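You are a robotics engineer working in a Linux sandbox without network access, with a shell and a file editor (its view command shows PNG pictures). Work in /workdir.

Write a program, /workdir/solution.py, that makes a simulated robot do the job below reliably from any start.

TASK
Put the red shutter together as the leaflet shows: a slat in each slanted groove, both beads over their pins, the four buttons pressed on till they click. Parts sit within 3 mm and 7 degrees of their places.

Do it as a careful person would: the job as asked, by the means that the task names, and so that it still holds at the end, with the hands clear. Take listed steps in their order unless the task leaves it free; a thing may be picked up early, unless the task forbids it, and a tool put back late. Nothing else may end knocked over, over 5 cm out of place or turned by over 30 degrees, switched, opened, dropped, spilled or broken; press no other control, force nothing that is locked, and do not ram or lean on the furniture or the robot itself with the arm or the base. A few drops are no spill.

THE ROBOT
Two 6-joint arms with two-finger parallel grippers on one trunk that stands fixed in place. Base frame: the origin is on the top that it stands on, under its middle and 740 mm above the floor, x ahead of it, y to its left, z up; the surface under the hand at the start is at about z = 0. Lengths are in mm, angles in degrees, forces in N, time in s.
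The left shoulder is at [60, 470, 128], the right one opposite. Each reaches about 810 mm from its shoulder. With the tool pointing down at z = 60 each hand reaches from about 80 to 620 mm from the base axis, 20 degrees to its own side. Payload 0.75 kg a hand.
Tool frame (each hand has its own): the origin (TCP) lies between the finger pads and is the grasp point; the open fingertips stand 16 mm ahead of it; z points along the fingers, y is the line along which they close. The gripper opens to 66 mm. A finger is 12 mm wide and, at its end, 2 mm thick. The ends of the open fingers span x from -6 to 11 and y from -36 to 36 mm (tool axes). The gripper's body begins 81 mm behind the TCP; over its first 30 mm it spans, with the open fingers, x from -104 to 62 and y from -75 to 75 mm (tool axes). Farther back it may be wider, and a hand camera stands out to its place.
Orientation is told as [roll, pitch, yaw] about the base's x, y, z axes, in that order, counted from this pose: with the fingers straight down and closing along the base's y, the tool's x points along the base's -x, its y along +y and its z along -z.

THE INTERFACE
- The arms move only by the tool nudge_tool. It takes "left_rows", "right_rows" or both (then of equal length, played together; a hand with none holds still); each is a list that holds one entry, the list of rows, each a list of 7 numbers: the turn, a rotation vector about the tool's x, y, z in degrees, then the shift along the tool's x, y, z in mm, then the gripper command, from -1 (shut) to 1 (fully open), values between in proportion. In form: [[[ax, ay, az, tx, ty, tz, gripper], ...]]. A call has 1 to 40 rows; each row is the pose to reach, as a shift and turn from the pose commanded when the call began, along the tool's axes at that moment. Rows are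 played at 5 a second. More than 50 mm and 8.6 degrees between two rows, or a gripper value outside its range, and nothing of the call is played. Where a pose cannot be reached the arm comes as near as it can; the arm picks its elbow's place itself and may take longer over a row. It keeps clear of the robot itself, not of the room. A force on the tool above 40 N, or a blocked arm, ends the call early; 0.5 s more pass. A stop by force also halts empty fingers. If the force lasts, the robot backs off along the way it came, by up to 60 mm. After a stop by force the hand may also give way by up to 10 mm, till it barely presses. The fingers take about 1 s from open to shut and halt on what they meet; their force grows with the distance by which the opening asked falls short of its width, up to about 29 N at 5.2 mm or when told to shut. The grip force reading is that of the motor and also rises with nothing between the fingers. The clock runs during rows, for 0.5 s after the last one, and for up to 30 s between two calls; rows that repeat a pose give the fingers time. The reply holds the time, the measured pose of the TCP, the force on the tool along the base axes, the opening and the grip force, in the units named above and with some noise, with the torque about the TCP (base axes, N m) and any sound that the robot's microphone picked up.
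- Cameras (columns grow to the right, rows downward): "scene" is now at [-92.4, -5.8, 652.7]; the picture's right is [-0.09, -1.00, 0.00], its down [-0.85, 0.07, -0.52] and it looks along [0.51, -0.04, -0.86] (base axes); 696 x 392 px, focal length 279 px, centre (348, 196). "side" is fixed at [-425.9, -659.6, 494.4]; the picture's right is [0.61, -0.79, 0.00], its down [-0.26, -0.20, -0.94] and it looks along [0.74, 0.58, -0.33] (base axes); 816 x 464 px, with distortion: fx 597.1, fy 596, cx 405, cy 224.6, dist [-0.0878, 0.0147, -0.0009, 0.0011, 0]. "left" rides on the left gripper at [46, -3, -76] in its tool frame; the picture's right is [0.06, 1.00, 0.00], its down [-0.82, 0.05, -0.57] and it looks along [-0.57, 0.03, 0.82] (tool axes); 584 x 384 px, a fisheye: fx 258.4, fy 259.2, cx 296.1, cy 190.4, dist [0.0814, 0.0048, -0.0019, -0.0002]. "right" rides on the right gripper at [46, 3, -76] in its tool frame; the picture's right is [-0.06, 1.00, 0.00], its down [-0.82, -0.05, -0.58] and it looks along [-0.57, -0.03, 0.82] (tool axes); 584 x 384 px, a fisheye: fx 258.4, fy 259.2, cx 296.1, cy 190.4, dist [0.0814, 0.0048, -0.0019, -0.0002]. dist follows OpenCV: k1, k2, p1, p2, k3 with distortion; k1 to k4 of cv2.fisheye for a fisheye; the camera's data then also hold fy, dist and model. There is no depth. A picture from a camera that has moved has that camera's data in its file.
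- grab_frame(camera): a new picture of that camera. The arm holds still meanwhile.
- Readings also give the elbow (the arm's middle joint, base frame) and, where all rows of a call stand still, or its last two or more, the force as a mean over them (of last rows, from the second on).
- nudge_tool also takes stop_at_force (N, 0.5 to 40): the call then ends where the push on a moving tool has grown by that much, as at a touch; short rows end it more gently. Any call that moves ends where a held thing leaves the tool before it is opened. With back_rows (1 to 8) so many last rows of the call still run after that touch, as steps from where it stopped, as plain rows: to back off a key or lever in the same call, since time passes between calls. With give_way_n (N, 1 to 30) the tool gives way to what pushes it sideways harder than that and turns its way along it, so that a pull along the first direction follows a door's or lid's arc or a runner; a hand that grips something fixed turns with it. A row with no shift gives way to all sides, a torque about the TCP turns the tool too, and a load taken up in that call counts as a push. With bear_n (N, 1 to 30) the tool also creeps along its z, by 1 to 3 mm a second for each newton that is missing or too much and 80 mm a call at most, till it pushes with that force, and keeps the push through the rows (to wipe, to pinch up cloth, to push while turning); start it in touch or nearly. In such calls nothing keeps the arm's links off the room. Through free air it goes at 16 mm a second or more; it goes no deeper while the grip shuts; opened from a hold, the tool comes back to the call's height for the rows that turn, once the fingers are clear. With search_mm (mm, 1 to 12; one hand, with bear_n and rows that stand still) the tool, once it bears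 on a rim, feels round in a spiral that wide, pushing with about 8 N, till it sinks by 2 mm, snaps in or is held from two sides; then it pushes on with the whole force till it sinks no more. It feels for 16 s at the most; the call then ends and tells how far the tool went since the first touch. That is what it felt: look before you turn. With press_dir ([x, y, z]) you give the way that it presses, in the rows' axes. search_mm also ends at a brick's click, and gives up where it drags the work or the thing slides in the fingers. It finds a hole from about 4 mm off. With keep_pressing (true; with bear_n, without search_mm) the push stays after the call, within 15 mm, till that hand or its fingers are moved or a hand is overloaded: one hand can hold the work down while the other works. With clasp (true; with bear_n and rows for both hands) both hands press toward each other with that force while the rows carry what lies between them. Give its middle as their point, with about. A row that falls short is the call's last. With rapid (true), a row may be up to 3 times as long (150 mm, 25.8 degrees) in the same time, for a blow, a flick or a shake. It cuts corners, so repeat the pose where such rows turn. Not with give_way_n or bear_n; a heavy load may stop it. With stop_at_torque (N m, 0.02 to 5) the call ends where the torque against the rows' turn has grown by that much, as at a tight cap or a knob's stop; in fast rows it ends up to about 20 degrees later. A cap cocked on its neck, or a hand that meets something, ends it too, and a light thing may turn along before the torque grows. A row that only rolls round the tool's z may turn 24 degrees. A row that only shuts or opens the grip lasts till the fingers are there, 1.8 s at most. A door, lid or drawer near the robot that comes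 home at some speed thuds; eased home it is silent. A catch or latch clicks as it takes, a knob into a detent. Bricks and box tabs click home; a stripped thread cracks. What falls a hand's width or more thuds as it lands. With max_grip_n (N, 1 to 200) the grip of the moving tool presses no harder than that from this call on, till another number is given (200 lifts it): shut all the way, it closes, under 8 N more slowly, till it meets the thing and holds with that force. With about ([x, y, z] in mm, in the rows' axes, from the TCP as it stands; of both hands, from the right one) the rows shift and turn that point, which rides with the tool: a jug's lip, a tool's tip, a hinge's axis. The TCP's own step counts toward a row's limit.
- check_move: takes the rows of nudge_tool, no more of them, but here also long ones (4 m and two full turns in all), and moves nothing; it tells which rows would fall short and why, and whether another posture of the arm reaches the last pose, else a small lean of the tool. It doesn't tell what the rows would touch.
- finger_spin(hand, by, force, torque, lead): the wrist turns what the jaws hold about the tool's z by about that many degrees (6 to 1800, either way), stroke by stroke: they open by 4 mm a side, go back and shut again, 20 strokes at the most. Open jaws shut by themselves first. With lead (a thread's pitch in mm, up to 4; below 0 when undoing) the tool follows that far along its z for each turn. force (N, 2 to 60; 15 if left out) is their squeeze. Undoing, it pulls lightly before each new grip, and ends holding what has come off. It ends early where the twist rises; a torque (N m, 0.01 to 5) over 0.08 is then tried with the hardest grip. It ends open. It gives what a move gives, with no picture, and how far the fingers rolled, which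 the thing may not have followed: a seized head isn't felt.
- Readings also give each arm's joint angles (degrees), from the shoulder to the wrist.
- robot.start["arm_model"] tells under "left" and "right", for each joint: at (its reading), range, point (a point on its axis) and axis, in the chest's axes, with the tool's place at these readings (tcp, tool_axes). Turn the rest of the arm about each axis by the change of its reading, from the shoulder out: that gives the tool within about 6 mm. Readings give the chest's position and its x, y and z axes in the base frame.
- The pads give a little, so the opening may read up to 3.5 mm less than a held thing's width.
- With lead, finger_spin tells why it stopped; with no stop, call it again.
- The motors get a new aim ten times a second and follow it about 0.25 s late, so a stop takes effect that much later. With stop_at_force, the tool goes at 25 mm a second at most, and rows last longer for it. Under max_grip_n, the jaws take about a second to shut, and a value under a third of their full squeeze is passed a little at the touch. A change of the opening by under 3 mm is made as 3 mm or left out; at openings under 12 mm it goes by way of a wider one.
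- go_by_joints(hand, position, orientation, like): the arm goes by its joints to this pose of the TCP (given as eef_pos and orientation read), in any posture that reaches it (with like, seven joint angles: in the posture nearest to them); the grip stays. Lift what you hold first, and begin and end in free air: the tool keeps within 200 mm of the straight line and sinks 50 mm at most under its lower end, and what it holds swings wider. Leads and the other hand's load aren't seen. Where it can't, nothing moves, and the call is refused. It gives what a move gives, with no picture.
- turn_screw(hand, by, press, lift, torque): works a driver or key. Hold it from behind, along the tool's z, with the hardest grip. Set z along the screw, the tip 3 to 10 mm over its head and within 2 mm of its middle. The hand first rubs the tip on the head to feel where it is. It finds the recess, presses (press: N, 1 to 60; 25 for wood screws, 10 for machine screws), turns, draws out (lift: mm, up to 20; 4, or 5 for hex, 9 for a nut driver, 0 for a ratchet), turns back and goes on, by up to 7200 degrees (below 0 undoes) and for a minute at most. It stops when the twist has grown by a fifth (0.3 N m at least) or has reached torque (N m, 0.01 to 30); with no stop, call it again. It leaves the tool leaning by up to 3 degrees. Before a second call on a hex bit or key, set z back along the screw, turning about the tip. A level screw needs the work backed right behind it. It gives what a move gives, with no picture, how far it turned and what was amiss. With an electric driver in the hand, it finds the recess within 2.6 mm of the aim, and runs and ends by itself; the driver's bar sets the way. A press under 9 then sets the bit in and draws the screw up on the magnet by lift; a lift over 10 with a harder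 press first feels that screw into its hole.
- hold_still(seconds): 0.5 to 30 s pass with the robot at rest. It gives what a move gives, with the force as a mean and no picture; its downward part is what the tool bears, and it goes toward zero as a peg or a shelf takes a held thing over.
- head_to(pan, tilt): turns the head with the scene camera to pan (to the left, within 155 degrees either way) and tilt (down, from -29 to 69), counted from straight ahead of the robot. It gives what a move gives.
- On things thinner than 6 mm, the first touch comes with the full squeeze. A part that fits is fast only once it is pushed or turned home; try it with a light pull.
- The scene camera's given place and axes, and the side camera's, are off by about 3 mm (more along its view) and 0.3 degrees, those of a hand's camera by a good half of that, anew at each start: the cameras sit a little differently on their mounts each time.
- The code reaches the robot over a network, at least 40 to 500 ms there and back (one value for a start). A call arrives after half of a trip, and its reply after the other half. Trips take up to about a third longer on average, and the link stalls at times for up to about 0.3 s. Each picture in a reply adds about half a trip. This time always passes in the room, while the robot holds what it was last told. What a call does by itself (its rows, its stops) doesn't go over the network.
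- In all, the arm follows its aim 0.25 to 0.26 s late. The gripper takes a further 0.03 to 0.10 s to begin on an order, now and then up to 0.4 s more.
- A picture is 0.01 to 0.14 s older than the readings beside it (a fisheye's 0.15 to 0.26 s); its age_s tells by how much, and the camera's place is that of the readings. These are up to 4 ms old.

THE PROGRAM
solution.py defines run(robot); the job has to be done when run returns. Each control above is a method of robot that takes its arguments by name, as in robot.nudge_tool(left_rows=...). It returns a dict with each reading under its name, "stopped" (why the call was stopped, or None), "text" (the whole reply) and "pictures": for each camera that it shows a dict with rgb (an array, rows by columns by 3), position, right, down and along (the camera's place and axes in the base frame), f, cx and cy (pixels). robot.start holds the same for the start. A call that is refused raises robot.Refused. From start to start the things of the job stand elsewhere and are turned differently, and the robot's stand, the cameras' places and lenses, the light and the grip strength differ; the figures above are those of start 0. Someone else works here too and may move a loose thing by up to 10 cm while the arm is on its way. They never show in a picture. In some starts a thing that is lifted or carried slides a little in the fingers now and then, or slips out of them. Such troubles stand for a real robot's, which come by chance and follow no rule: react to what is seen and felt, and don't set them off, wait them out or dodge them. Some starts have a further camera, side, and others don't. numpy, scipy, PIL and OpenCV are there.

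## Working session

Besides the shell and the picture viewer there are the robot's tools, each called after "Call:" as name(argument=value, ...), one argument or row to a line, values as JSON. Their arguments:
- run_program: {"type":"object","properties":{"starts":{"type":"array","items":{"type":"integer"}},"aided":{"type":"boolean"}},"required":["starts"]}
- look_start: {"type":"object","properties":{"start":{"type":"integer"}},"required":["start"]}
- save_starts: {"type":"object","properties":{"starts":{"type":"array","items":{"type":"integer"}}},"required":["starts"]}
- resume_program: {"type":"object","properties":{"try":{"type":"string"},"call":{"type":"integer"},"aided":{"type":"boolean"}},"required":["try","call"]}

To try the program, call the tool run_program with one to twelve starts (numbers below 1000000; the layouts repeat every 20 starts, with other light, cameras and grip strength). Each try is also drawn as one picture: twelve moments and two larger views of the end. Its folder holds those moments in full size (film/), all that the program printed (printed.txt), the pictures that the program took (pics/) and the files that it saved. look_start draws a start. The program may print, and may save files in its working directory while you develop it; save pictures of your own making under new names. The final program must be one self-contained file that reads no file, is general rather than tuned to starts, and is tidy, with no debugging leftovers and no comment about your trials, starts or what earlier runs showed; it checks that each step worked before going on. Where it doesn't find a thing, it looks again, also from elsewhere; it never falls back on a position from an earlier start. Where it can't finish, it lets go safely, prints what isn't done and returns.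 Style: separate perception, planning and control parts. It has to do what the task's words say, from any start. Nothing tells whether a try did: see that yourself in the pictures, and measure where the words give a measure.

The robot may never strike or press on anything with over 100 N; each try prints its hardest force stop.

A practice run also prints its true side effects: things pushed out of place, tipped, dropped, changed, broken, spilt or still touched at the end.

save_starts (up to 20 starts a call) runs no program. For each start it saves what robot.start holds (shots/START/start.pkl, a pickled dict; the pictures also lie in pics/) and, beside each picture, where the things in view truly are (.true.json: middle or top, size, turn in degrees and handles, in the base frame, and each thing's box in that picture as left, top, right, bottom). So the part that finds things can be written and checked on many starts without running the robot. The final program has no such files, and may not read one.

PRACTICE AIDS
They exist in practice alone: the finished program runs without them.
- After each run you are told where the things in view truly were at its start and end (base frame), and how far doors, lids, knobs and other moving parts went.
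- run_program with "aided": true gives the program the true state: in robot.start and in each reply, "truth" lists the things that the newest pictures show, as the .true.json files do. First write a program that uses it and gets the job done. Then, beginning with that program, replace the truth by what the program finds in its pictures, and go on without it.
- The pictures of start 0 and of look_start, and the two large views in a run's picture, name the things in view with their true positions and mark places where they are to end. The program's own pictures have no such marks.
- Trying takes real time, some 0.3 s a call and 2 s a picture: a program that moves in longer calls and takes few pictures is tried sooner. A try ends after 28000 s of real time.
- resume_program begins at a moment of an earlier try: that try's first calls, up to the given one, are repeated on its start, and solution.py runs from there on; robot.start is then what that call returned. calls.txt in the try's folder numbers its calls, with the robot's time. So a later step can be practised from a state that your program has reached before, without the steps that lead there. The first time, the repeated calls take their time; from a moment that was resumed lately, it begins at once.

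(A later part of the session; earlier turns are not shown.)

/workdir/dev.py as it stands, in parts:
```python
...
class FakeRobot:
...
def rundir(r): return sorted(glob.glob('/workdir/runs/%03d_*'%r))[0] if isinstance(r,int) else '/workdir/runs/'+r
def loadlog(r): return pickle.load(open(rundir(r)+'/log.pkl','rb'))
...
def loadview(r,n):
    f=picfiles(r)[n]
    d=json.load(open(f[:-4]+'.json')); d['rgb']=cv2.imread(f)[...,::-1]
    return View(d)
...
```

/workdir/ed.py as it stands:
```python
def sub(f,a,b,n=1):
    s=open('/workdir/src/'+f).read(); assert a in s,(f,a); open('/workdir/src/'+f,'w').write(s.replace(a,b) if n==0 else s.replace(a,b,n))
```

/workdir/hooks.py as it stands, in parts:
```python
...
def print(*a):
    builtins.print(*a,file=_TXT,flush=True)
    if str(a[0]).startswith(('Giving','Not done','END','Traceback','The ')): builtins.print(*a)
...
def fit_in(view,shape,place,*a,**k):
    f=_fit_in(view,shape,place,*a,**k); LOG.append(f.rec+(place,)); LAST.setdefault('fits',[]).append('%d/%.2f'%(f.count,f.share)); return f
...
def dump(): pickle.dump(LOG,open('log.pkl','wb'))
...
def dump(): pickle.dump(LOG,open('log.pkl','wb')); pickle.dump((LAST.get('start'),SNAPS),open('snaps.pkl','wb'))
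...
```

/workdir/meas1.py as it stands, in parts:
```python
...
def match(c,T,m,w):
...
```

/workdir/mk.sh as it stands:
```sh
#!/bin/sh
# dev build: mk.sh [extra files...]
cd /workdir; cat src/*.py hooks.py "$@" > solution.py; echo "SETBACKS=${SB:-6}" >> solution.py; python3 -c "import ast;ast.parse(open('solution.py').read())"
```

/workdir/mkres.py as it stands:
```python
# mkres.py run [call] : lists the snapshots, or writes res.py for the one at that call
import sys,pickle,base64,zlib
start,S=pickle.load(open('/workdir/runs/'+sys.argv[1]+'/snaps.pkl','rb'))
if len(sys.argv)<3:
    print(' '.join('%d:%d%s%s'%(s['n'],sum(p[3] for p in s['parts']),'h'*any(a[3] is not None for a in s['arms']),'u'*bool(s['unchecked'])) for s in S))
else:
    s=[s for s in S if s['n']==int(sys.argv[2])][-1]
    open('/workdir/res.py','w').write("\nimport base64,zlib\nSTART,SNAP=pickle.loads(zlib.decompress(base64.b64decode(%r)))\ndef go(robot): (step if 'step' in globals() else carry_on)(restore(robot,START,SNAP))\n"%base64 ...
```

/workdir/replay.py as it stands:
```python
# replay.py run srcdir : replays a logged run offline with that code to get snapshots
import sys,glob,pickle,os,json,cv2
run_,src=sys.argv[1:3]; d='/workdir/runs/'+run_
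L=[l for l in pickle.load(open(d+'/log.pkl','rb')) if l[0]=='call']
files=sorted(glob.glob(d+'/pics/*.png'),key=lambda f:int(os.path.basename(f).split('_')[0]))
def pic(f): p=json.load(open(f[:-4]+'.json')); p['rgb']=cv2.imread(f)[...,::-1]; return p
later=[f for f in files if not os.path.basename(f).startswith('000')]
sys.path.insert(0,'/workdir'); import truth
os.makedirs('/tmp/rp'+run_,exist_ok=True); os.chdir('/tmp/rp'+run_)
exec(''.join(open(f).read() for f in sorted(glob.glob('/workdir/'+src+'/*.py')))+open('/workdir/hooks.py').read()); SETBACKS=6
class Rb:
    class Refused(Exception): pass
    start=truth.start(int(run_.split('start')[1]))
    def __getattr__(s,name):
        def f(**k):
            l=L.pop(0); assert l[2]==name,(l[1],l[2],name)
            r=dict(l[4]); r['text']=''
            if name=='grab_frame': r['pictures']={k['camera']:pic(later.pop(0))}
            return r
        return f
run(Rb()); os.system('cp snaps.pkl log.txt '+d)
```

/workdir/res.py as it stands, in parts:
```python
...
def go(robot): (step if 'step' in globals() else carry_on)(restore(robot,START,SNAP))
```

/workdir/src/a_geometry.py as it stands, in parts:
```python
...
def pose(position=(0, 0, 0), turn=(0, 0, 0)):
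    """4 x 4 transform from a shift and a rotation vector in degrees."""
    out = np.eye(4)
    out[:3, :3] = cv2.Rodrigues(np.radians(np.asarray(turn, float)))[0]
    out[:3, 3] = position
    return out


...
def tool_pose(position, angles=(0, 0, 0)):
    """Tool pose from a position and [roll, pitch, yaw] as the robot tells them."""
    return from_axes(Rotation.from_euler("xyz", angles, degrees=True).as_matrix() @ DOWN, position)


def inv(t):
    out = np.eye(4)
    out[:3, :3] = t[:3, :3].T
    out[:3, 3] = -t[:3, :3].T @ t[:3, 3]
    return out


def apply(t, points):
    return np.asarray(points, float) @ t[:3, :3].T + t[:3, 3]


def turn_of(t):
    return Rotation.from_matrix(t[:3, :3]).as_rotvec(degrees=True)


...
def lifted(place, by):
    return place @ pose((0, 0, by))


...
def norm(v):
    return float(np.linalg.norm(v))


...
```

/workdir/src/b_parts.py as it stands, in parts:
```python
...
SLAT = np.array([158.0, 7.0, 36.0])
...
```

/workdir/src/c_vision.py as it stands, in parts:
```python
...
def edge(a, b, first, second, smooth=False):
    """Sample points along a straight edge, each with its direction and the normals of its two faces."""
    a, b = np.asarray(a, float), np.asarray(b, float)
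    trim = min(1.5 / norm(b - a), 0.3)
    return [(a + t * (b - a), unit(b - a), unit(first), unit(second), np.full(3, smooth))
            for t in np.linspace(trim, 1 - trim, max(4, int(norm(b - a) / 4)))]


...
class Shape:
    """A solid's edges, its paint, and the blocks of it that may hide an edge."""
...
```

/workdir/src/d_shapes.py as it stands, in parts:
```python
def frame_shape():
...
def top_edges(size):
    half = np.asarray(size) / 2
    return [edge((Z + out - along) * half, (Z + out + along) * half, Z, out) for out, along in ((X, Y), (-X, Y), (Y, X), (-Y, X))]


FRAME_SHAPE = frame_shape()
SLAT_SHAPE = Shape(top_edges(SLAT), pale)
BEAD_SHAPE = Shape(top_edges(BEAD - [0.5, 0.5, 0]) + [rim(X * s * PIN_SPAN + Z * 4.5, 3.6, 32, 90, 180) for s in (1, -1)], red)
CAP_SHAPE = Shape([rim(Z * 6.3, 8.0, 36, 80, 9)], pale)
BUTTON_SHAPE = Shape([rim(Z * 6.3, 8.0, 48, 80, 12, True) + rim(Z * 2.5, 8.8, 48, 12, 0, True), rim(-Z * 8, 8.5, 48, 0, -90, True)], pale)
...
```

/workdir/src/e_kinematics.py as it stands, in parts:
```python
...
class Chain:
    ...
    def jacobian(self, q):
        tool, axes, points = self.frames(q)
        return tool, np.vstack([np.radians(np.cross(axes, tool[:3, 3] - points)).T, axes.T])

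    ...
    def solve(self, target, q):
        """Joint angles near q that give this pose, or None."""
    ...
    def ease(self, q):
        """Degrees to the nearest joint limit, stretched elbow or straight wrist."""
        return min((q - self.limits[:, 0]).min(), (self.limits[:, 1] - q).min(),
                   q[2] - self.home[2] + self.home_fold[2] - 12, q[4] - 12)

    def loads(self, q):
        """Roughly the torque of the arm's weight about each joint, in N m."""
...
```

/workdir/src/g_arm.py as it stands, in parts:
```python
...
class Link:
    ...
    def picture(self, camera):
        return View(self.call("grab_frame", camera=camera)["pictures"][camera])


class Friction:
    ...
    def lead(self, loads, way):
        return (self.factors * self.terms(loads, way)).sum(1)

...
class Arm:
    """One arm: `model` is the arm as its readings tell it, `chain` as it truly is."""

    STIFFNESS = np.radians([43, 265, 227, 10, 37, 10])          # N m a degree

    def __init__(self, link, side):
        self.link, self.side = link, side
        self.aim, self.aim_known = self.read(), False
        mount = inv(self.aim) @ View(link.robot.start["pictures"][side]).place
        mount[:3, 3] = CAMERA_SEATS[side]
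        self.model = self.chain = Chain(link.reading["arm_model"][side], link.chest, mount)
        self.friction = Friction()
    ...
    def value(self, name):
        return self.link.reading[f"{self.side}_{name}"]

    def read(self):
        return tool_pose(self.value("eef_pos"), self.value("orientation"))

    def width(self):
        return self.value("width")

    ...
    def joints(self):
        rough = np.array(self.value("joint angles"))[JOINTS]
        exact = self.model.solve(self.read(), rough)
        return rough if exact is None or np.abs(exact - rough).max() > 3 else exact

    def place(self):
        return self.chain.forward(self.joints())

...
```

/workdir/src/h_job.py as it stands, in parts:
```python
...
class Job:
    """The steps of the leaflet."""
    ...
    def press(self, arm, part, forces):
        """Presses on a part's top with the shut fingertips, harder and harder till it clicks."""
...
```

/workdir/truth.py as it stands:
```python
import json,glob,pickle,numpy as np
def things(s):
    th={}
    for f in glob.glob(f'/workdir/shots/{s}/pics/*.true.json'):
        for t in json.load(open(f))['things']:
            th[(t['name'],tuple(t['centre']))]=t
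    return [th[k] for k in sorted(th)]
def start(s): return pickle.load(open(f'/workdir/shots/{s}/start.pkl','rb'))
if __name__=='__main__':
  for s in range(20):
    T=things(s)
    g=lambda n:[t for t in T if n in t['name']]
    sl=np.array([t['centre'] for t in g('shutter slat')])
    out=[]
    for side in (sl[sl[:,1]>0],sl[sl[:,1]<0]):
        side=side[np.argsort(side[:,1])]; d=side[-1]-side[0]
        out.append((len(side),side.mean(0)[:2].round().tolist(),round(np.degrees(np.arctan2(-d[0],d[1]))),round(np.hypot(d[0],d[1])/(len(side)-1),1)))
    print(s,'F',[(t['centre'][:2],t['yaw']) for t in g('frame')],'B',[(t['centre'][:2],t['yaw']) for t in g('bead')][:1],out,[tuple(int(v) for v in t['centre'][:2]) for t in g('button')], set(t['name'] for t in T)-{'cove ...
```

View /workdir/v/a.png

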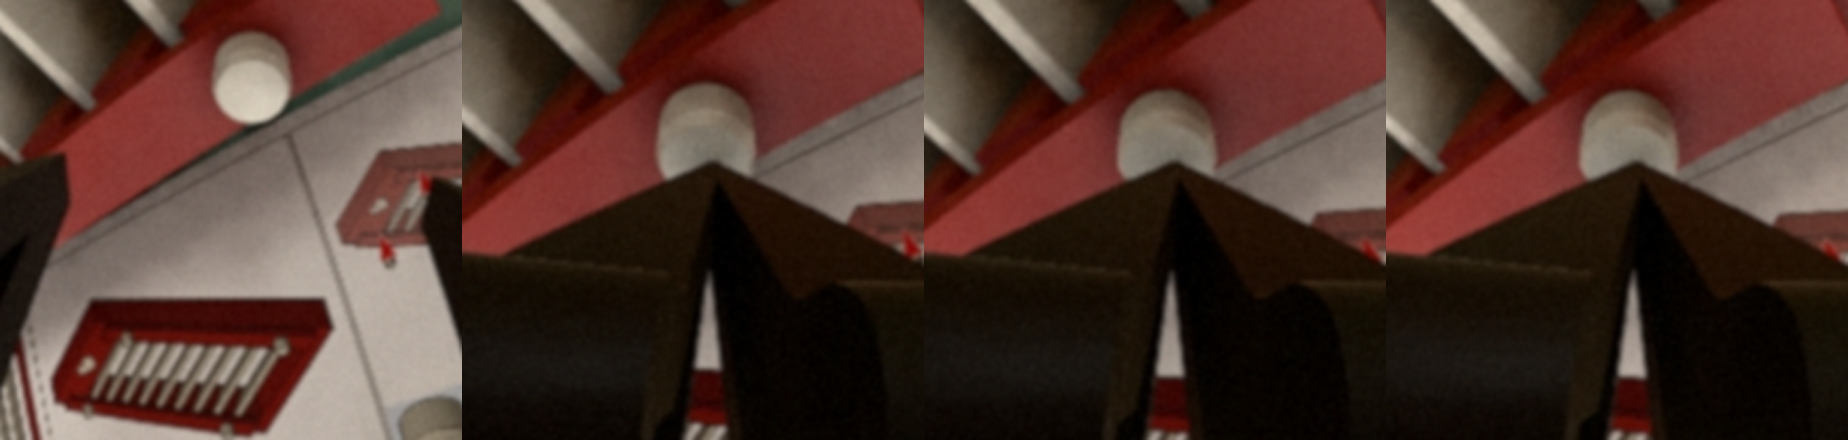

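```bash
cd /workdir && cat > t29.py <<'EOF'
from dev import *
import truth
rows=[]
for s in (6,10,11,12,14,15,17,18,19):
    J=Job(FakeRobot(s)); L=loadlog('021_start%d'%s)
    aims={a.side:a.aim for a in J.arms}
    for l in L:
        if l[0]!='call': continue
        _,n,name,k,r=l; J.link.reading.update(r)
        for a in J.arms:
            if name=='go_by_joints' and k['hand']==a.side: aims[a.side]=tool_pose(k['position'],k['orientation'])
            key=a.side+'_rows'
            if key in k:
                R=k[key][0]
                if r['stopped'] or aims[a.side] is None: aims[a.side]=None; continue
                aims[a.side]=aims[a.side]@pose(R[-1][3:6],R[-1][:3])
                if len(R)==2 and R[-1][6]==-1 and a.width()<3 and norm(R[-1][3:6])>0.01:
                    q=a.joints(); aq=a.model.solve(aims[a.side],q); tool,jac=a.model.jacobian(q)
                    F=np.array(a.value('wrist_force')); T=np.array(a.value('ft_torque'))
                    tau=-(np.degrees(jac[:3].T@F)/1000+jac[3:].T@T)
                    rows.append((s,a.side=='left',*(aq-q-a.friction.lead(a.model.loads(q),np.zeros(6))),*tau,tool[2,2],*F))
A=np.array(rows,float); print(len(A))
for j in range(6):
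    x,y=np.radians(A[:,2+j]),A[:,8+j]; k,b=np.polyfit(x,y,1); print(j,'K',k.round(),'b',b.round(2),'rms',np.std(y-k*x-b).round(2),'xstd',np.degrees(x.std()).round(2))
print(A[A[:,14]>-0.985][:,[0,1,3,4,6,9,10,12,14,15,16,17]][:45])
EOF
python3 t29.py
```

```text
127
0 K 63.0 b 0.02 rms 0.36 xstd 0.36
1 K 243.0 b -0.72 rms 1.44 xstd 0.98
2 K 223.0 b 1.45 rms 2.23 xstd 0.7
3 K 57.0 b -0.05 rms 0.17 xstd 0.37
4 K 108.0 b 0.27 rms 0.97 xstd 0.63
5 K 8.0 b 0.01 rms 0.04 xstd 0.1
[[  6.     1.     2.08   0.75   0.48   9.64   7.93   2.89  -0.89  10.1   -9.7   15.9 ]
 [  6.     1.     2.74   1.56   0.43  10.15   4.86  -0.37  -0.92  -0.4    6.5   17.2 ]
 [  6.     1.     3.44   1.95   0.66  14.5    8.53   1.15  -0.94   3.9    2.2   24.2 ]
 [  6.     1.     3.92   1.98   0.05  14.92   7.94   0.27  -0.97  -0.1    4.1   25.6 ]
 [  6.     0.     1.19   0.73  -0.42   3.99   3.21  -0.08  -0.97   1.1    2.    11.  ]
 [  6.     0.     1.67   0.82  -0.44   6.85   5.69  -0.22  -0.97   3.2    3.4   19.4 ]
 [ 11.     0.     1.16  -0.13  -0.1    2.63  -1.88  -1.68  -0.86  -7.7  -11.1    7.  ]
 [ 11.     0.     1.61   0.06  -0.11   4.74  -0.4   -1.45  -0.86  -5.8  -12.7   11.6 ]
 [ 11.     0.     1.32  -0.03  -0.14   2.2   -1.52  -1.64  -0.86  -6.2   -9.7    5.5 ]
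 [ 11.     0.     1.79   0.2   -0.29   6.03  -0.69  -2.1   -0.86  -8.4  -16.5   13.2 ]
 [ 11.     1.     2.18   0.35   0.62   7.1    4.61   1.07  -0.97   1.6   -1.    11.7 ]
 [ 11.     1.     2.53   1.48   0.71  10.56   8.49   3.01  -0.97   8.4   -7.9   17.4 ]
 [ 11.     1.     3.23   1.77   1.22  10.53   6.57   1.4   -0.97   1.4   -0.2   17.2 ]
 [ 11.     1.     3.85   2.26   1.43  14.67   8.95   1.66  -0.97   0.5   -0.8   24.3 ]
 [ 11.     1.     2.16   0.34   0.86   8.7    7.01   2.43  -0.96   7.2   -6.6   14.5 ]
 [ 11.     1.     2.55   1.43   0.74  11.31   8.98   3.13  -0.96   9.3   -7.2   18.6 ]
 [ 11.     1.     3.28   1.66   1.3   12.54   7.82   1.56  -0.96   2.4    0.1   20.8 ]
 [ 11.     1.     3.78   2.38   1.43  16.27  11.1    2.88  -0.96   6.3   -3.8   26.9 ]
 [ 11.     1.     4.29   2.71   1.67  15.37   9.02   1.45  -0.96   0.2    1.8   25.4 ]
 [ 11.     1.     1.96   0.56   0.64   5.99   3.21   0.27  -0.97  -2.2    0.5   10.  ]
 [ 11.     1.     2.54   1.44   0.8   11.72   9.03   2.86  -0.97   8.4   -7.2   19.7 ]
 [ 11.     1.     3.06   2.06   1.04  14.02  10.2    3.08  -0.97   6.8   -6.3   23.  ]
 [ 11.     1.     3.78   2.36   1.54  18.79  15.25   5.4   -0.97  16.3  -13.6   31.1 ]
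 [ 11.     1.     4.27   2.73   1.73  16.08  10.89   2.86  -0.97   4.9   -3.8   26.3 ]
 [ 11.     1.     4.66   2.96   2.1   20.57  15.41   4.88  -0.96  11.5  -11.1   33.8 ]
 [ 11.     1.     1.59   1.43  -0.22   4.12   0.97  -0.94  -0.97  -5.2    5.8    7.  ]
 [ 11.     1.     2.46   1.3    0.85   8.91   5.3    0.78  -0.97   0.1   -0.4   15.1 ]
 [ 12.     1.     1.66   0.88   0.28   8.95   6.87   2.21  -0.97   5.6   -7.4   15.  ]
 [ 12.     1.     2.43   1.28   0.71  10.84   8.51   2.91  -0.97   9.1   -7.6   17.9 ]
 [ 12.     1.     3.2    1.44   1.12  13.88  10.87   3.78  -0.97  10.1  -10.4   22.7 ]
 [ 12.     1.     3.82   1.85   1.53  17.81  13.91   4.74  -0.97  13.   -13.    29.3 ]
 [ 12.     1.     4.1    2.7    1.29  20.75  15.77   5.28  -0.97  13.2  -12.8   33.7 ]
 [ 12.     1.     2.04   0.34   0.69   7.62   5.83   1.82  -0.97   6.    -4.6   12.8 ]
 [ 12.     1.     2.71   0.82   1.2   11.05   8.71   2.99  -0.97   7.9   -8.5   18.2 ]
 [ 12.     1.     3.37   1.2    1.37  13.68   9.96   3.02  -0.97   6.9   -6.5   22.4 ]
 [ 12.     1.     4.04   1.54   1.52  17.51  12.62   3.67  -0.97   8.2   -7.9   28.9 ]
 [ 12.     1.     4.5    2.01   1.45  18.77  13.8    4.24  -0.97   9.3   -9.1   30.7 ]
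 [ 15.     1.     1.94   0.91   0.49   6.85   4.46   1.03  -0.96   0.8   -1.6   11.3 ]
 [ 15.     1.     2.4    1.74   0.22   8.82   4.09  -0.21  -0.96  -4.6    3.8   15.  ]
 [ 15.     1.     3.13   2.     0.74  13.89   9.88   2.84  -0.96   5.8   -5.2   22.8 ]
 [ 15.     1.     3.83   2.34   0.53  14.88   9.33   1.83  -0.97   1.    -2.2   24.9 ]
 [ 15.     1.     4.26   2.79   0.43  15.49   9.01   1.25  -0.97  -1.     0.6   26.1 ]
 [ 17.     1.     1.93   0.99   0.34   6.93   4.37   0.93  -0.97   1.9   -0.2   11.4 ]
 [ 17.     1.     2.62   1.41   0.56   8.36   4.34   0.2   -0.97  -1.9    2.5   14.  ]
 [ 17.     1.     3.32   1.77   1.19  12.59   7.49   1.26  -0.97   0.2   -0.1   20.8 ]]
```

```bash
cd /workdir && cat > exp14.py <<'EOF'
def step(J):
    arm,part,tool=J.unchecked
    Arm.STIFFNESS=np.radians([60,245,225,57,K4,10])
    _p=arm.push
    def push(point,force):
        q0=arm.joints(); r=_p(point,force); q=arm.joints(); a=arm.model.solve(arm.aim,q)
        builtins.print(norm(force).__round__(),'dq',q-q0,'aim-q',a-q,'tip',apply(arm.place(),(2,0,16))-point,'F',arm.value('wrist_force'),J.link.clicked); return r
    arm.push=push
    J.go(arm,lifted(np.eye(4),45)@tool)
    J.press(arm,part,(3,7,10,13,17,22,26))
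K4=105
EOF
./mk.sh res.py exp14.py
```

```text
(no output)
```

Call:
resume_program(
  try="021_start17",
  call=336,
)

```text
start 17: the program ran to its end; ended at 874 s after 8 calls; force stops 0; side effects: none; picture: runs/023_start17/film.png
truly, at the start (base frame, mm): shutter slat middle [464.0, 342.0, 24.0], turned 0.0 degrees; shutter slat middle [470.0, 309.0, 24.0], turned 0.0 degrees; shutter slat middle [476.0, 275.0, 24.0], turned 0.0 degrees; shutter slat middle [482.0, 242.0, 24.0], turned 0.0 degrees; shutter slat middle [489.0, 208.0, 24.0], turned 0.0 degrees; shutter slat middle [465.0, -379.0, 24.0], turned 0.0 degrees; shutter slat middle [446.0, -407.0, 24.0], turned 0.0 degrees; shutter slat middle [426.0, -435.0, 24.0], turned 0.0 degrees; shutter slat middle [407.0, -463.0, 24.0], turned 0.0 degrees; cover bead middle [169.0, -105.0, 17.0], turned -91.0 degrees; cover bead middle [218.0, -106.0, 17.0], turned -91.0 degrees; wooden button middle [249.0, 100.0, 8.0], turned -165.0 degrees; wooden button middle [283.0, 404.0, 8.0], turned 144.0 degrees; wooden button middle [192.0, -313.0, 8.0], turned -161.0 degrees; wooden button middle [248.0, -401.0, 8.0], turned 91.0 degrees; red shutter frame middle [390.0, -80.0, 40.0], turned -90.0 degrees
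truly, at the end (base frame, mm): shutter slat middle [390.0, -56.0, 32.0], turned -90.0 degrees; shutter slat middle [390.0, -23.0, 32.0], turned -90.0 degrees; shutter slat middle [390.0, 10.0, 32.0], turned -90.0 degrees; shutter slat middle [390.0, 43.0, 32.0], turned -90.0 degrees; shutter slat middle [390.0, 76.0, 32.0], turned -90.0 degrees; shutter slat middle [390.0, -89.0, 32.0], turned 90.0 degrees; shutter slat middle [391.0, -122.0, 32.0], turned 90.0 degrees; shutter slat middle [390.0, -155.0, 32.0], turned 90.0 degrees; shutter slat middle [390.0, -188.0, 32.0], turned 90.0 degrees; cover bead middle [477.0, -79.0, 56.0], turned -90.0 degrees; cover bead middle [304.0, -79.0, 56.0], turned -90.0 degrees; wooden button middle [476.0, 50.0, 68.0], turned -163.0 degrees; wooden button middle [283.0, 404.0, 8.0], turned 144.0 degrees; wooden button middle [192.0, -313.0, 8.0], turned -161.0 degrees; wooden button middle [476.0, -210.0, 68.0], turned 108.0 degrees; leaflet middle [615.0, -74.0, 133.0], turned -92.0 degrees
3 dq [ 0.02 -0.31  0.64 -0.05 -0.52  0.14] aim-q [-0.01  0.49 -0.53  0.16  0.6  -0.11] tip [ 2.87 -3.51  2.6 ] F [-4.5, 4.6, 6.5] False
7 dq [ 0.01 -0.06  0.14 -0.   -0.09  0.01] aim-q [0.01 0.79 0.31 0.13 0.26 0.02] tip [ 2.67 -3.41  2.4 ] F [-3.1, 3.2, 12.2] False
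10 dq [ 0.01 -0.06  0.14  0.01 -0.18 -0.09] aim-q [0.02 1.2  0.59 0.13 0.43 0.13] tip [ 2.69 -3.62  2.3 ] F [-2.5, 2.6, 16.5] False
13 dq [-0.01 -0.06  0.31  0.   -0.24 -0.01] aim-q [0.05 1.62 0.68 0.16 0.56 0.05] tip [ 2.58 -3.31  1.3 ] F [-3.5, 4.8, 18.3] True
END real 22 cpu 0
```

```bash
cd /workdir && python3 - <<'EOF'
from ed import sub
sub('g_arm.py',"np.radians([43, 265, 227, 10, 37, 10])","np.radians([60, 245, 225, 57, 85, 10])")
sub('d_shapes.py','''

FRAME_SHAPE = frame_shape()''','''

def outline(size):
    """A block's twelve edges, of which only those count that bound it in a picture."""
    half = np.asarray(size) / 2
    return [edge((a + b - along) * half, (a + b + along) * half, a, b, True)
            for along, one, two in ((X, Y, Z), (Y, Z, X), (Z, X, Y)) for a in (one, -one) for b in (two, -two)]


FRAME_SHAPE = frame_shape()''')
sub('d_shapes.py',"SLAT_SHAPE = Shape(top_edges(SLAT), pale)\n","SLAT_SHAPE = Shape(top_edges(SLAT), pale)\nOUTLINE_SHAPE = Shape(outline(SLAT), pale)\n")
EOF
cat > t30.py <<'EOF'
from dev import *
six=lambda t: np.r_[t[:3,3],turn_of(t)].round(1)
ims=[]
for s in map(int,sys.argv[1:]):
    r='021_start%d'%s; seen=set()
    txt=open(rundir(r)+'/printed.txt').read()
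    for l in loadlog(r):
        if l[0]=='fit' and l[3]=='SLAT_SHAPE' and list(l[5])[:2]==[3,1.5] and l[1] not in seen:
            seen.add(l[1]); v=loadview(r,l[1]); v.place=l[12]; tool=v.place@l[7]; guess=l[15]
            f=fit_in(v,OUTLINE_SHAPE,guess,l[5],(14,10,7,5,3,2),(),tool,40)
            a,b=inv(tool)@v.place@l[9],inv(tool)@f.place
            end=lambda t: np.r_[apply(t,(-79,0,-18)),apply(t,(79,0,-18))][[0,2,3,5]]
            print(s,l[1],'old %d/%.2f new %d/%.2f'%(l[10],l[11],f.count,f.share),'pitch %.1f %.1f'%tuple(np.degrees(np.arcsin(t[2,0])) for t in (a,b)),end(a).round(1),(end(b)-end(a)).round(1))
EOF
python3 t30.py 16 13
```

```text
16 21 old 67/0.92 new 80/0.87 pitch -0.5 0.0 [  47.2   33.  -110.8   31.6] [-0.3 -1.1 -0.3  0.3]
16 22 old 55/0.85 new 56/0.82 pitch -0.7 -0.5 [  46.1   33.9 -111.9   32. ] [ 0.7 -0.8  0.7 -0.2]
16 25 old 63/0.89 new 71/0.90 pitch -0.4 -1.4 [  47.4   32.4 -110.6   31.3] [-0.7  2.7 -0.6 -0. ]
16 26 old 60/0.81 new 70/0.81 pitch -0.6 0.4 [  46.3   33.2 -111.7   31.5] [ 0.9 -2.9  0.9 -0. ]
16 29 old 66/0.89 new 78/0.80 pitch -0.6 -0.2 [  46.3   32.9 -111.7   31.1] [-0.8 -0.7 -0.8  0.5]
16 30 old 62/0.86 new 78/0.80 pitch -1.1 -0.5 [  45.9   34.1 -112.    31.1] [-0.5 -1.2 -0.6  0.5]
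16 33 old 62/0.86 new 78/0.80 pitch -0.6 -0.0 [  46.7   32.4 -111.3   30.7] [-0.5 -1.2 -0.5  0.4]
16 34 old 57/0.80 new 57/0.80 pitch -1.6 -1.6 [  46.1   34.4 -111.8   30.1] [ 0. -0.  0.  0.]
16 37 old 58/0.89 new 66/0.83 pitch 0.4 -0.3 [  47.8   30.8 -110.2   32. ] [-1.7  2.6 -1.7  0.5]
16 39 old 56/0.86 new 60/0.90 pitch -0.7 -1.4 [  47.1   33.7 -110.9   31.8] [-0.5  1.9 -0.4 -0.1]
16 40 old 59/0.88 new 59/0.88 pitch -1.1 -1.1 [  46.8   34.8 -111.2   31.7] [-0.  0. -0.  0.]
16 43 old 60/0.91 new 72/0.91 pitch 0.2 -1.0 [  47.2   31.3 -110.8   31.9] [-2.3  4.1 -2.3  0.8]
16 45 old 57/0.84 new 68/0.88 pitch -0.8 -1.4 [  46.7   32.8 -111.3   30.5] [-0.5  1.5 -0.4 -0.1]
16 46 old 59/0.86 new 59/0.86 pitch -1.3 -1.3 [  46.4   34.  -111.5   30.5] [ 0. -0.  0.  0.]
16 49 old 63/0.78 new 80/0.89 pitch 9.6 9.8 [  49.1   25.  -106.7   51.2] [ 0.1 -0.7  0.2 -0.1]
16 50 old 57/0.76 new 65/0.86 pitch 15.5 12.6 [  41.6   20.9 -110.6   63.1] [ 8.5  2.9  6.5 -4.9]
16 51 old 65/0.77 new 72/0.84 pitch 15.9 14.1 [  36.5   22.7 -115.5   66. ] [13.6 -3.1 12.3 -8. ]
16 52 old 66/0.80 new 76/0.75 pitch 18.7 19.6 [  34.6   23.2 -115.1   73.7] [15.9 -7.3 16.7 -4.9]
16 53 old 67/0.80 new 73/0.78 pitch 18.6 19.0 [  34.5   23.3 -115.2   73.8] [-0.2 -1.   0.1 -0. ]
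16 54 old 66/0.80 new 77/0.76 pitch 20.9 20.7 [  31.8   23.1 -115.8   79.4] [ 0.1  0.5 -0.  -0. ]
16 55 old 68/0.77 new 71/0.75 pitch 21.5 20.6 [  27.    23.8 -120.    81.9] [ 4.9 -0.3  4.  -2.8]
16 56 old 65/0.81 new 72/0.66 pitch 26.4 24.3 [  26.7   17.6 -114.9   87.7] [ 2.   5.2 -0.5 -0. ]
16 57 old 64/0.88 new 69/0.72 pitch 26.4 25.7 [  27.    17.1 -114.5   87.4] [ 2.9  0.2  2.  -1.6]
16 59 old 52/0.54 new 43/0.52 pitch 1.3 5.7 [  42.7   32.5 -115.3   36. ] [16.8 -9.8 17.5  2.3]
16 60 old 56/0.58 new 43/0.51 pitch -1.5 5.0 [  42.    36.1 -115.9   32.1] [ 17.1 -13.4  17.6   4.3]
16 71 old 50/0.73 new 70/0.83 pitch 9.1 9.9 [  54.8   22.5 -101.2   47.6] [-5.2  0.8 -4.9  3. ]
16 72 old 44/0.70 new 55/0.60 pitch 0.9 1.3 [  48.3   32.  -109.7   34.4] [-1.5 -0.3 -1.5  0.8]
16 73 old 50/0.73 new 44/0.69 pitch 1.7 1.1 [  48.9   29.6 -109.    34.2] [ 5.9 -1.3  5.8 -2.8]
16 74 old 48/0.80 new 48/0.80 pitch -6.2 -6.2 [  44.5   38.2 -112.6   21.1] [ 0. -0.  0.  0.]
13 20 old 60/0.84 new 58/0.73 pitch 2.2 3.6 [  46.6   33.8 -111.2   40. ] [-3.7 -1.4 -3.6  2.2]
13 21 old 57/0.86 new 66/0.85 pitch -6.9 -8.0 [  39.1   41.  -117.6   22.1] [-0.8  2.8 -0.4 -0.2]
13 22 old 52/0.77 new 32/0.41 pitch -8.1 -8.9 [  38.4   44.  -118.    21.6] [-0.6  1.8 -0.3 -0.4]
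13 23 old 62/0.92 new 50/0.74 pitch -8.3 -9.2 [  38.2   44.3 -118.2   21.6] [-0.6  2.1 -0.3 -0.3]
13 28 old 60/0.93 new 72/0.83 pitch 4.5 1.8 [  48.    22.5 -109.5   34.8] [-1.8  7.7 -2.2  0.5]
13 29 old 61/0.87 new 73/0.86 pitch 3.2 2.3 [  48.    23.5 -109.8   32.3] [-1.7  3.5 -1.8  1.1]
13 32 old 62/0.89 new 81/0.97 pitch -0.1 -1.7 [  47.3   33.4 -110.7   33.3] [-1.   4.4 -1.   0. ]
13 33 old 59/0.89 new 69/0.88 pitch 0.1 -0.7 [  47.4   33.  -110.6   33.3] [-1.2  2.6 -1.2  0.4]
13 38 old 59/0.83 new 59/0.83 pitch 1.3 1.3 [  51.1   28.3 -106.9   31.9] [-0.  0. -0. -0.]
13 40 old 57/0.85 new 65/0.80 pitch -0.9 -1.9 [  46.9   31.1 -111.    28.6] [-0.6  2.7 -0.6 -0.1]
13 41 old 48/0.82 new 59/0.80 pitch -0.7 -1.9 [  47.1   30.6 -110.9   28.6] [-1.4  3.4 -1.4  0.3]
13 44 old 66/1.00 new 73/0.99 pitch 0.2 0.3 [  44.6   31.4 -113.4   32. ] [ 0.9 -0.5  0.9 -0.4]
13 46 old 62/0.91 new 66/0.81 pitch -0.5 -1.3 [  47.5   31.5 -110.4   30. ] [-1.   2.3 -1.   0.2]
13 47 old 59/0.87 new 66/0.85 pitch -1.0 -2.6 [  47.3   32.7 -110.7   29.8] [-0.9  4.1 -0.8 -0.1]
13 50 old 62/0.88 new 62/0.88 pitch 0.1 0.1 [  46.8   29.5 -111.2   29.7] [-0.  0. -0.  0.]
13 52 old 54/0.88 new 62/0.87 pitch -0.5 -0.7 [  45.6   31.6 -112.4   30.2] [-0.3  0.9 -0.3  0.4]
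13 53 old 55/0.86 new 64/0.85 pitch -0.6 -0.5 [  45.5   31.9 -112.4   30.3] [-0.2  0.1 -0.2  0.3]
13 56 old 64/0.92 new 70/0.90 pitch 0.7 0.2 [  44.2   29.6 -113.8   31.5] [ 0.4  0.9  0.4 -0.3]
13 58 old 57/0.90 new 65/0.83 pitch 0.3 -1.2 [  47.6   30.2 -110.4   31. ] [-1.7  4.4 -1.7  0.4]
13 59 old 57/0.86 new 58/0.76 pitch -1.6 -5.9 [  46.9   29.3 -111.1   24.8] [-2.5 11.1 -1.8 -0.5]
13 60 old 54/0.85 new 63/0.85 pitch -1.8 -1.9 [  46.8   29.5 -111.1   24.6] [-1.9  1.3 -1.9  0.8]
13 61 old 46/0.79 new 42/0.73 pitch -6.4 -4.7 [  44.    37.1 -113.    19.6] [ 0.9 -4.4  0.5  0.1]
13 62 old 51/0.85 new 58/0.79 pitch -1.6 -6.2 [  46.9   28.9 -111.1   24.5] [-2.8 12.2 -1.9 -0.6]
13 63 old 47/0.83 new 45/0.76 pitch -1.7 -4.9 [  46.8   29.1 -111.1   24.5] [-2.   3.4 -1.5 -5.6]
13 66 old 48/0.74 new 67/0.80 pitch 7.8 8.9 [  53.7   25.4 -102.9   46.8] [-4.3 -0.6 -3.8  2.5]
13 67 old 42/0.75 new 43/0.74 pitch 3.9 1.8 [  50.9   28.7 -106.8   39.5] [-1.1  5.7 -1.4 -0. ]
13 68 old 42/0.83 new 49/0.80 pitch 5.3 3.0 [  50.3   28.4 -107.    43. ] [-2.7  3.3 -3.1 -3.1]
13 70 old 51/0.83 new 58/0.84 pitch 0.8 -1.2 [  48.8   30.3 -109.2   32.4] [-1.1  5.4 -1.1 -0.1]
13 71 old 45/0.79 new 54/0.81 pitch 1.9 0.5 [  49.5   27.  -108.4   32.3] [-0.8  4.  -0.9  0.1]
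```

```bash
cd /workdir && cat > t31.py <<'EOF'
from dev import *
import re
cases=[]
for s in (5,6,10,11,12,13,14,15,16,17,18,19):
    r='021_start%d'%s; seen=set(); T=open(rundir(r)+'/printed.txt').read().split('\n')
    first={}
    for i,l in enumerate(T):
        if 'TAKE slat' in l:
            for m in T[i+1:i+3]:
                g=re.match(r'\s+p(\d+) held',m)
                if g: first[int(g.group(1))]=l.split('] ')[-1].split()[:2]; break
    for l in loadlog(r):
        if l[0]=='fit' and l[3]=='SLAT_SHAPE' and l[1] in first and l[1] not in seen:
            seen.add(l[1]); v=loadview(r,l[1]); v.place=l[12]; cases.append((s,l[1],first[l[1]],v,v.place@l[7],l[15]))
pickle.dump([c[:3]+(c[3].__dict__,)+c[4:] for c in cases],open('/tmp/cases.pkl','wb'))
end=lambda t: np.r_[apply(t,(-79,0,-18)),apply(t,(79,0,-18))][[0,2,3,5]]
for w in (7,6.8,6.6):
    sh=Shape(top_edges([158,w,36]),pale); D=[]
    for s,n,way,v,tool,guess in cases:
        if way[1]!='0': continue
        f=fit_in(v,sh,guess,[8,1.5,8,.2,6,.5],(8,5,3,2,2),(),tool,1)
        a,b=inv(tool)@guess,inv(tool)@f.place
        D.append([s,n,f.share,np.degrees(np.arcsin(b[2,0])-np.arcsin(a[2,0])),*(end(b)-end(a)),end(a)[0],end(a)[1]])
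    D=np.array(D); print(w,len(D),'median',np.median(D,0),'mad',1.48*np.median(np.abs(D-np.median(D,0)),0))
    if w==6.8:
        for s in np.unique(D[:,0]): print(int(s),D[D[:,0]==s,3].round(1),D[D[:,0]==s,4].round(1))
EOF
python3 t31.py
```

```text
7 99 median [13.   34.    0.88 -0.38  0.09  0.93  0.1  -0.22 46.75 31.35] mad [ 4.44 14.8   0.05  1.29  1.06  2.99  1.06  0.52  0.7   0.82]
6.8 99 median [13.   34.    0.88  0.53  0.68 -1.51  0.7  -0.27 46.75 31.35] mad [ 4.44 14.8   0.05  1.2   0.97  2.88  1.    0.47  0.7   0.82]
5 [-1.3 -2.1 -0.6 -0.8 -0.3 -1.3  0.9 -0.3 -1.4] [-0.1 -0.1  0.9  0.1 -0.9 -1.4 -1.2 -0.8 -0.3]
6 [0.4 0.6 0.4 0.4 1.3 1.9 1.6 1.3 0.9] [ 0.3  0.7  0.7  0.8 -0.5  1.5  1.1  1.   0.7]
10 [-0.1  0.3  0.4  0.7 -1.3  0.8  0.7] [ 0.1  0.1  0.3  0.8 -3.7  0.9  1.6]
11 [ 2.7  1.3 -0.1  2.5  2.1  2.4  1.3  2.3  1.8] [2.4 1.2 0.4 2.3 1.9 2.2 1.6 2.9 2.2]
12 [-0.5 -0.5  0.2 -0.4  2.6  2.5  2.3  2.5  2.3] [0.3 0.  0.5 0.3 2.2 2.2 1.6 2.8 2.2]
13 [-3.8  2.6  0.8  2.2 -2.5  1.3 -0.9] [-3.8  2.7  0.6  3.4 -2.7  1.2  8.1]
14 [ 1.2  1.  -1.  -0.3  0.7  0.5 -0.2  0.1] [ 1.   1.3 -0.  -0.1  1.   1.4 -0.   0.1]
15 [-1.1 -2.3  0.3  0.4  1.2  0.7  1.1 -0.7  2.1] [ 0.1 -0.5  1.1  0.8  0.7  3.2  6.3  4.9  6.9]
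16 [ 0.2  0.3 -0.5 -1.2  1.6  1.5] [ 0.6  0.7 -0.1 -0.7  1.1  1.9]
17 [-0.2 -0.1  0.1 -0.2  1.9  3.4  3.   1.5  2.6] [-0.8  0.   0.3  0.3  1.8  2.5  1.8  1.6  2.5]
18 [-0.2  0.2  0.4  0.1  2.   1.7  1.3  1.2  1.7] [ 0.2  0.2  0.6  0.3  0.2  0.7 -0.2 -0.1  1.3]
19 [-0.4 -0.6  0.1  0.4  0.9  0.7  0.5  0.6] [ 0.4  0.   0.3  0.6  0.7 -0.5  0.3  0.7]
6.6 99 median [13.   34.    0.87  1.25  1.16 -4.    1.22 -0.31 46.75 31.35] mad [ 4.44 14.8   0.08  0.91  0.9   2.3   0.96  0.5   0.7   0.82]
```

```bash
cd /workdir && for s in 6 10 13 14 15 17 19; do echo "== $s"; grep -B4 -A4 'slat missed' runs/021_start$s/printed.txt | grep -v 'MISS\|Setback\|last\|offered' | head -6 | cut -c1-150; done; for s in 11 5; do grep -B7 'pushed home' runs/021_start$s/printed.txt | cut -c1-150 | grep -v above; done
```

```text
== 6
   p56 held d [-0.3 -0.   0.8 -0.  -0.8 -0.3] 62/0.91 
   above [ 1.1  2.8 48.9  0.2 -0.  -0. ] right
   p57 stage [ 2.6  2.7 36.3  0.4 -2.   0.7] F [-3.8, -7.4, 3.0] d [-0.1  0.2 -1.8  0.  -1.8 -0.3] 68/0.94 
   p58 held d [-0.1 -0.   0.6 -0.  -0.5  0. ] 62/0.91 
   above [ 0.  -0.7 46.7 -0.   0.1 -0.2] right
   p59 stage [ 0.1 -0.5 30.4  0.  -0.5 -0.1] F [-6.3, -8.3, 0.6] d [-0.1 -0.   0.4 -0.  -0.6  0. ] 61/0.89 
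== 10
   p57 held d [ 1.1  0.1 -0.1  0.  -0.1  0.1] 63/0.94 
   above [ 0.1 -0.5 46.3 -0.2  0.4 -0.1] left
   p58 stage [ 1.2  0.8 36.  -0.  -3.2  0.2] F [5.0, -9.4, -0.8] d [-0.5  0.1 -2.8 -0.2 -3.  -0.2] 57/0.90 
   p59 held d [-0.1 -0.1  0.9 -0.  -0.5  0.2] 63/0.94 
   above [-0.3  0.3 47.2 -0.   0.2  0. ] left
   p60 stage [ 0.8  0.7 30.5 -0.3 -0.5  0.1] F [7.8, -12.5, -0.2] d [-0.1 -0.   0.6 -0.  -0.6  0.1] 58/0.91 
== 13
   p20 held d [-0.2 -0.2  6.3 -0.2  2.2  1.2] 60/0.84 
   above [ 3.  -4.5 48.6 -0.1 -0.3 -2.8] right
   p21 stage [ 5.9 -5.6 37.4  0.4 -9.4 -3.9] F [0.1, -4.0, 3.1] d [-4.1 -0.6 -5.1 -0.3 -9.1  1.1] 57/0.86 
   p22 held d [-0.2  2.   0.9  0.3 -1.2 -2.4] 52/0.77 
   above [-0.2 -0.3 46.4 -0.1  0.2 -0.1] right
   p23 stage [-1.3  0.9 31.   0.1 -0.   0.2] F [-0.2, -1.4, 3.0] d [-0.1 -0.4  0.2  0.  -0.2 -0.1] 62/0.92 
== 14
   p48 held d [ 4.8  0.1 -1.1 -0.4 -1.2  0.2] 55/0.79 
   above [ 0.2  0.6 46.2  0.1  0.2 -0.1] left
   p49 stage [ 5.4  0.3 32.6 -0.1 -5.7 -0.1] F [7.4, -13.7, 0.5] d [-6.7  0.3  3.1 -0.1 -5.6  0.1] 55/0.80 
   p50 held d [ 3.1 -0.2 -0.3 -0.  -1.5 -0.5] 59/0.86 
   above [-0.  -0.6 47.  -0.1 -0.  -0.2] left
   p51 stage [ 0.   0.1 31.5 -0.1  0.   0. ] F [8.9, -15.9, -0.6] d [-0.   0.   0.  -0.1 -0.  -0.1] 55/0.85 
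== 15
   p18 held d [ 4.7  0.2  2.8 -0.4  2.4 -0.3] 52/0.82 
   above [-0.3 -0.3 47.2  0.   0.  -0. ] right
   p19 stage [ 4.1  1.  34.3  0.2 -4.   0.6] F [0.4, -1.1, 4.4] d [-4.6  0.1 -2.4 -0.1 -3.8 -0.3] 63/0.89 
   p20 held d [-0.  -0.2  0.1 -0.  -0.3  0.2] 68/0.94 
   above [-0.3 -1.  46.4 -0.1 -0.1 -0.2] right
   p21 stage [ 0.5 -0.4 30.2 -0.1 -0.4 -0.1] F [1.3, -0.7, 3.3] d [-0.   0.   0.1  0.  -0.1 -0.1] 61/0.90 
== 17
   p55 held d [ 1.1  0.1  0.1 -0.  -0.9 -0.1] 49/0.79 
   above [ 0.6 -0.3 47.9 -0.2 -0.1  0. ] right
   p56 stage [ 2.4  1.4 32.3  0.3 -5.6  0.5] F [-7.4, -10.2, 2.4] d [-0.6  0.1  0.3 -0.4 -5.6 -0. ] 51/0.81 
   p57 held d [-0.  -0.1  0.4 -0.  -0.3  0.1] 53/0.82 
   above [ 0.4 -0.4 47.5 -0.1 -0.1 -0. ] right
   p58 stage [ 0.5  1.1 30.8  0.1 -0.6 -0.1] F [-8.4, -10.3, 1.1] d [-0.  -0.1  0.5 -0.  -0.4  0.1] 57/0.90 
== 19
   p32 held d [ 0.2 -0.   0.9 -0.  -0.4 -0. ] 60/0.82 
   above [-0.1  0.9 48.3  0.3  0.1  0. ] right
   p33 stage [ 0.8 -0.  32.3  0.2 -2.6  0.2] F [-5.4, -7.3, 0.7] d [-0.6  0.1 -0.9 -0.1 -2.6 -0.1] 52/0.81 
   p34 held d [ 0.4 -0.1  2.3 -0.   1.4  0.1] 62/0.90 
   above [-0.5  0.1 47.4 -0.1  0.1 -0.1] right
   p35 stage [ 0.   0.2 30.8 -0.  -0.1  0. ] F [-4.8, -5.0, 0.9] d [-0.1  0.1  0.2  0.  -0.2 -0.1] 59/0.88 
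   p30 held d [1.4 0.  3.2 0.  2.1 0. ] 53/0.86 
   p31 stage [ 2.1  0.9 28.4 -0.1 -1.2 -0.2] F [-5.6, -6.3, 1.4] d [-2.3 -0.2  2.2  0.1 -1.1  0.1] 56/0.89 
   last [ 1.4  0.8 23.5  0.  -0.2 -0.1] F [-3.9, -3.9, -0.4]
   p32 seated [ 1.4 -0.1 13.5  1.3  1.3  0. ] 400/0.95 61/0.85
   push 5.0 [394.7, -102.4, 61.7] [-7.7, -11.1, 7.0]
   push 10.0 [394.9, -102.2, 61.4] [-5.8, -12.7, 11.6]
Setback: a slat had to be pushed home.
--
   p43 held d [ 1.2  0.  -1.5 -0.  -0.9 -0.1] 58/0.88 
   p44 stage [-0.6  0.2 31.8 -0.2 -0.1 -0.2] F [-5.1, -6.2, 1.3] d [-0.1  0.   0.2  0.  -0.3 -0. ] 56/0.87 
   last [-0.3  0.8 22.2 -0.1 -0.1 -0. ] F [-4.8, -5.0, 1.0]
   p45 seated [ 0.2 -0.9  8.1 -1.3  1.4  0.1] 309/0.92 60/0.80
   push 5.000000000000001 [393.3, -37.2, 60.7] [-6.2, -9.7, 5.5]
   push 10.000000000000002 [393.4, -36.8, 60.7] [-8.4, -16.5, 13.2]
Setback: a slat had to be pushed home.
   p49 held d [-6.2 -0.  -0.8 -0.2  0.1 -0.1] 55/0.80 
   p50 stage [-0.5  0.2 30.8  0.1 -0.2 -0.3] F [-3.9, -8.8, 2.1] d [ 0.4  0.   0.7 -0.  -0.2  0.1] 62/0.87 
   last [ 0.   0.3 21.   0.2 -0.1 -0.2] F [-2.5, -8.4, -0.1]
   p51 seated [ 1.9 -0.  11.9  1.3  1.3 -0. ] 397/0.93 77/1.00
   push 5.0 [291.4, -40.4, 57.0] [-5.5, -13.6, 9.2]
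   push 10.0 [291.6, -40.3, 57.0] [-0.6, -10.8, 16.0]
Setback: a slat had to be pushed home.
```

```bash
cd /workdir && cat > t32.py <<'EOF'
from dev import *
def show(r,p0,p1,side):
    s=int(r.split('start')[1]); J=Job(FakeRobot(s)); L=loadlog(r); pic={l[1]:l[2] for l in L if l[0]=='pic'}
    a=J.arms[side=='right']; aim=a.aim
    for l in L:
        if l[0]!='call': continue
        _,n,name,k,rep=l; J.link.reading.update(rep)
        if name=='go_by_joints' and k['hand']==side: aim=tool_pose(k['position'],k['orientation'])
        if side+'_rows' in k:
            R=k[side+'_rows'][0]; aim=aim@pose(R[-1][3:6],R[-1][:3])
            if rep['stopped']: aim=a.read()
            if pic[p0]-1<=n<=pic[p1]:
                q=a.joints(); print(n,len(R),'pos',a.read()[:3,3].round(1),'q',q,'aim-q',a.model.solve(aim,q)-q,'ease %.0f'%a.model.ease(q))
show('021_start13',20,21,'right'); print(); show('021_start6',56,57,'right'); print(); show('021_start5',64,65,'right')
EOF
python3 t32.py
```

```text
52 12 pos [ 363.9 -177.4   91.2] q [ 32.8    7.27 113.72  34.8   45.5   11.12] aim-q [ 1.16 -0.3  -0.14  0.47  0.08 -0.73] ease 33
54 6 pos [ 361.4 -174.4   87.9] q [ 34.17   6.64 115.33  34.19  42.11  11.65] aim-q [ 1.03 -0.26 -0.31  0.6   0.15 -1.82] ease 30
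55 5 pos [ 360.6 -174.3   88.5] q [ 34.17   6.54 115.35  34.32  42.31  11.9 ] aim-q [ 1.09 -1.45 -1.02  0.47  0.1  -2.14] ease 30
56 5 pos [ 360.7 -173.6   89.1] q [ 34.27   6.61 115.08  34.06  42.53  12.31] aim-q [ 1.05 -0.88 -0.75  0.73 -0.17 -2.6 ] ease 31
57 5 pos [ 360.4 -172.7   89.5] q [ 34.44   6.53 115.13  34.07  42.31  12.71] aim-q [ 0.94 -0.8  -0.48  0.72  0.   -3.05] ease 30
58 5 pos [ 360.1 -172.5   89.5] q [ 34.45   6.55 115.1   34.11  42.4   12.53] aim-q [ 0.98 -0.83 -0.45  0.68 -0.04 -2.92] ease 30
59 9 pos [ 359.2 -164.3   74.9] q [ 35.57   8.74 115.42  35.65  39.84  11.31] aim-q [ 0.97 -0.18 -0.36  0.34  0.09 -2.59] ease 28

208 17 pos [356.3   9.3  88.8] q [52.85 29.09 79.81 20.78 48.78 43.27] aim-q [ 0.16 -0.13 -1.51  0.1   0.61  0.19] ease 37
210 5 pos [355.   14.3  82.5] q [52.89 30.74 78.18 21.86 49.91 42.92] aim-q [ 0.17 -0.34 -0.96  0.36 -0.53 -0.23] ease 38
211 5 pos [355.   13.3  80.6] q [52.89 30.75 78.48 21.69 49.69 42.89] aim-q [ 0.08 -1.29 -0.14  0.31 -0.4  -0.2 ] ease 38
212 5 pos [356.2  15.2  83.6] q [52.88 30.71 78.11 21.84 49.57 42.89] aim-q [ 0.09 -1.25 -0.87  0.38 -0.28 -0.01] ease 38
213 5 pos [355.5  14.4  82.3] q [52.92 30.69 78.35 21.74 49.53 43.07] aim-q [ 0.05 -1.22 -0.02  0.26 -0.23 -0.18] ease 38
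214 5 pos [356.6  16.5  86. ] q [52.9  30.73 77.66 21.89 49.83 42.99] aim-q [ 0.07 -1.27 -0.42  0.33 -0.34 -0.3 ] ease 38
215 9 pos [357.6  23.4  73.2] q [53.27 32.67 76.95 22.27 48.37 42.23] aim-q [ 0.37 -0.12 -0.65  0.17 -0.41  0.43] ease 36

248 17 pos [258.7   6.6  88.9] q [62.57 19.6  95.36 19.35 40.53 44.75] aim-q [-0.1  -0.26 -1.43 -0.31  0.63  0.19] ease 29
250 5 pos [257.9  12.9  82.5] q [62.7  21.09 94.47 20.67 40.12 43.97] aim-q [ 0.08 -0.47 -1.11 -0.45 -0.17  0.42] ease 28
251 5 pos [255.9   9.   78.5] q [62.68 21.1  94.97 20.49 40.65 43.82] aim-q [ 0.02 -0.46 -0.49 -0.87  0.1   0.77] ease 29
252 5 pos [258.3  12.   81.4] q [62.71 21.12 94.55 20.27 40.13 43.86] aim-q [-0.   -0.49 -1.17 -0.71 -0.18  0.73] ease 28
253 5 pos [258.7  11.4  81.1] q [62.73 21.15 94.47 19.79 40.32 44.43] aim-q [-0.03 -1.27 -0.53 -0.23  0.43  0.16] ease 28
254 5 pos [256.3   9.4  78.4] q [62.74 21.14 94.92 20.24 40.52 44.41] aim-q [-0.03 -1.26 -0.44 -0.1   0.23  0.03] ease 29
255 8 pos [256.6  19.3  70.1] q [63.21 23.1  93.77 20.91 39.   44.04] aim-q [ 0.04 -0.12 -1.24 -0.36 -0.6   0.16] ease 27
```

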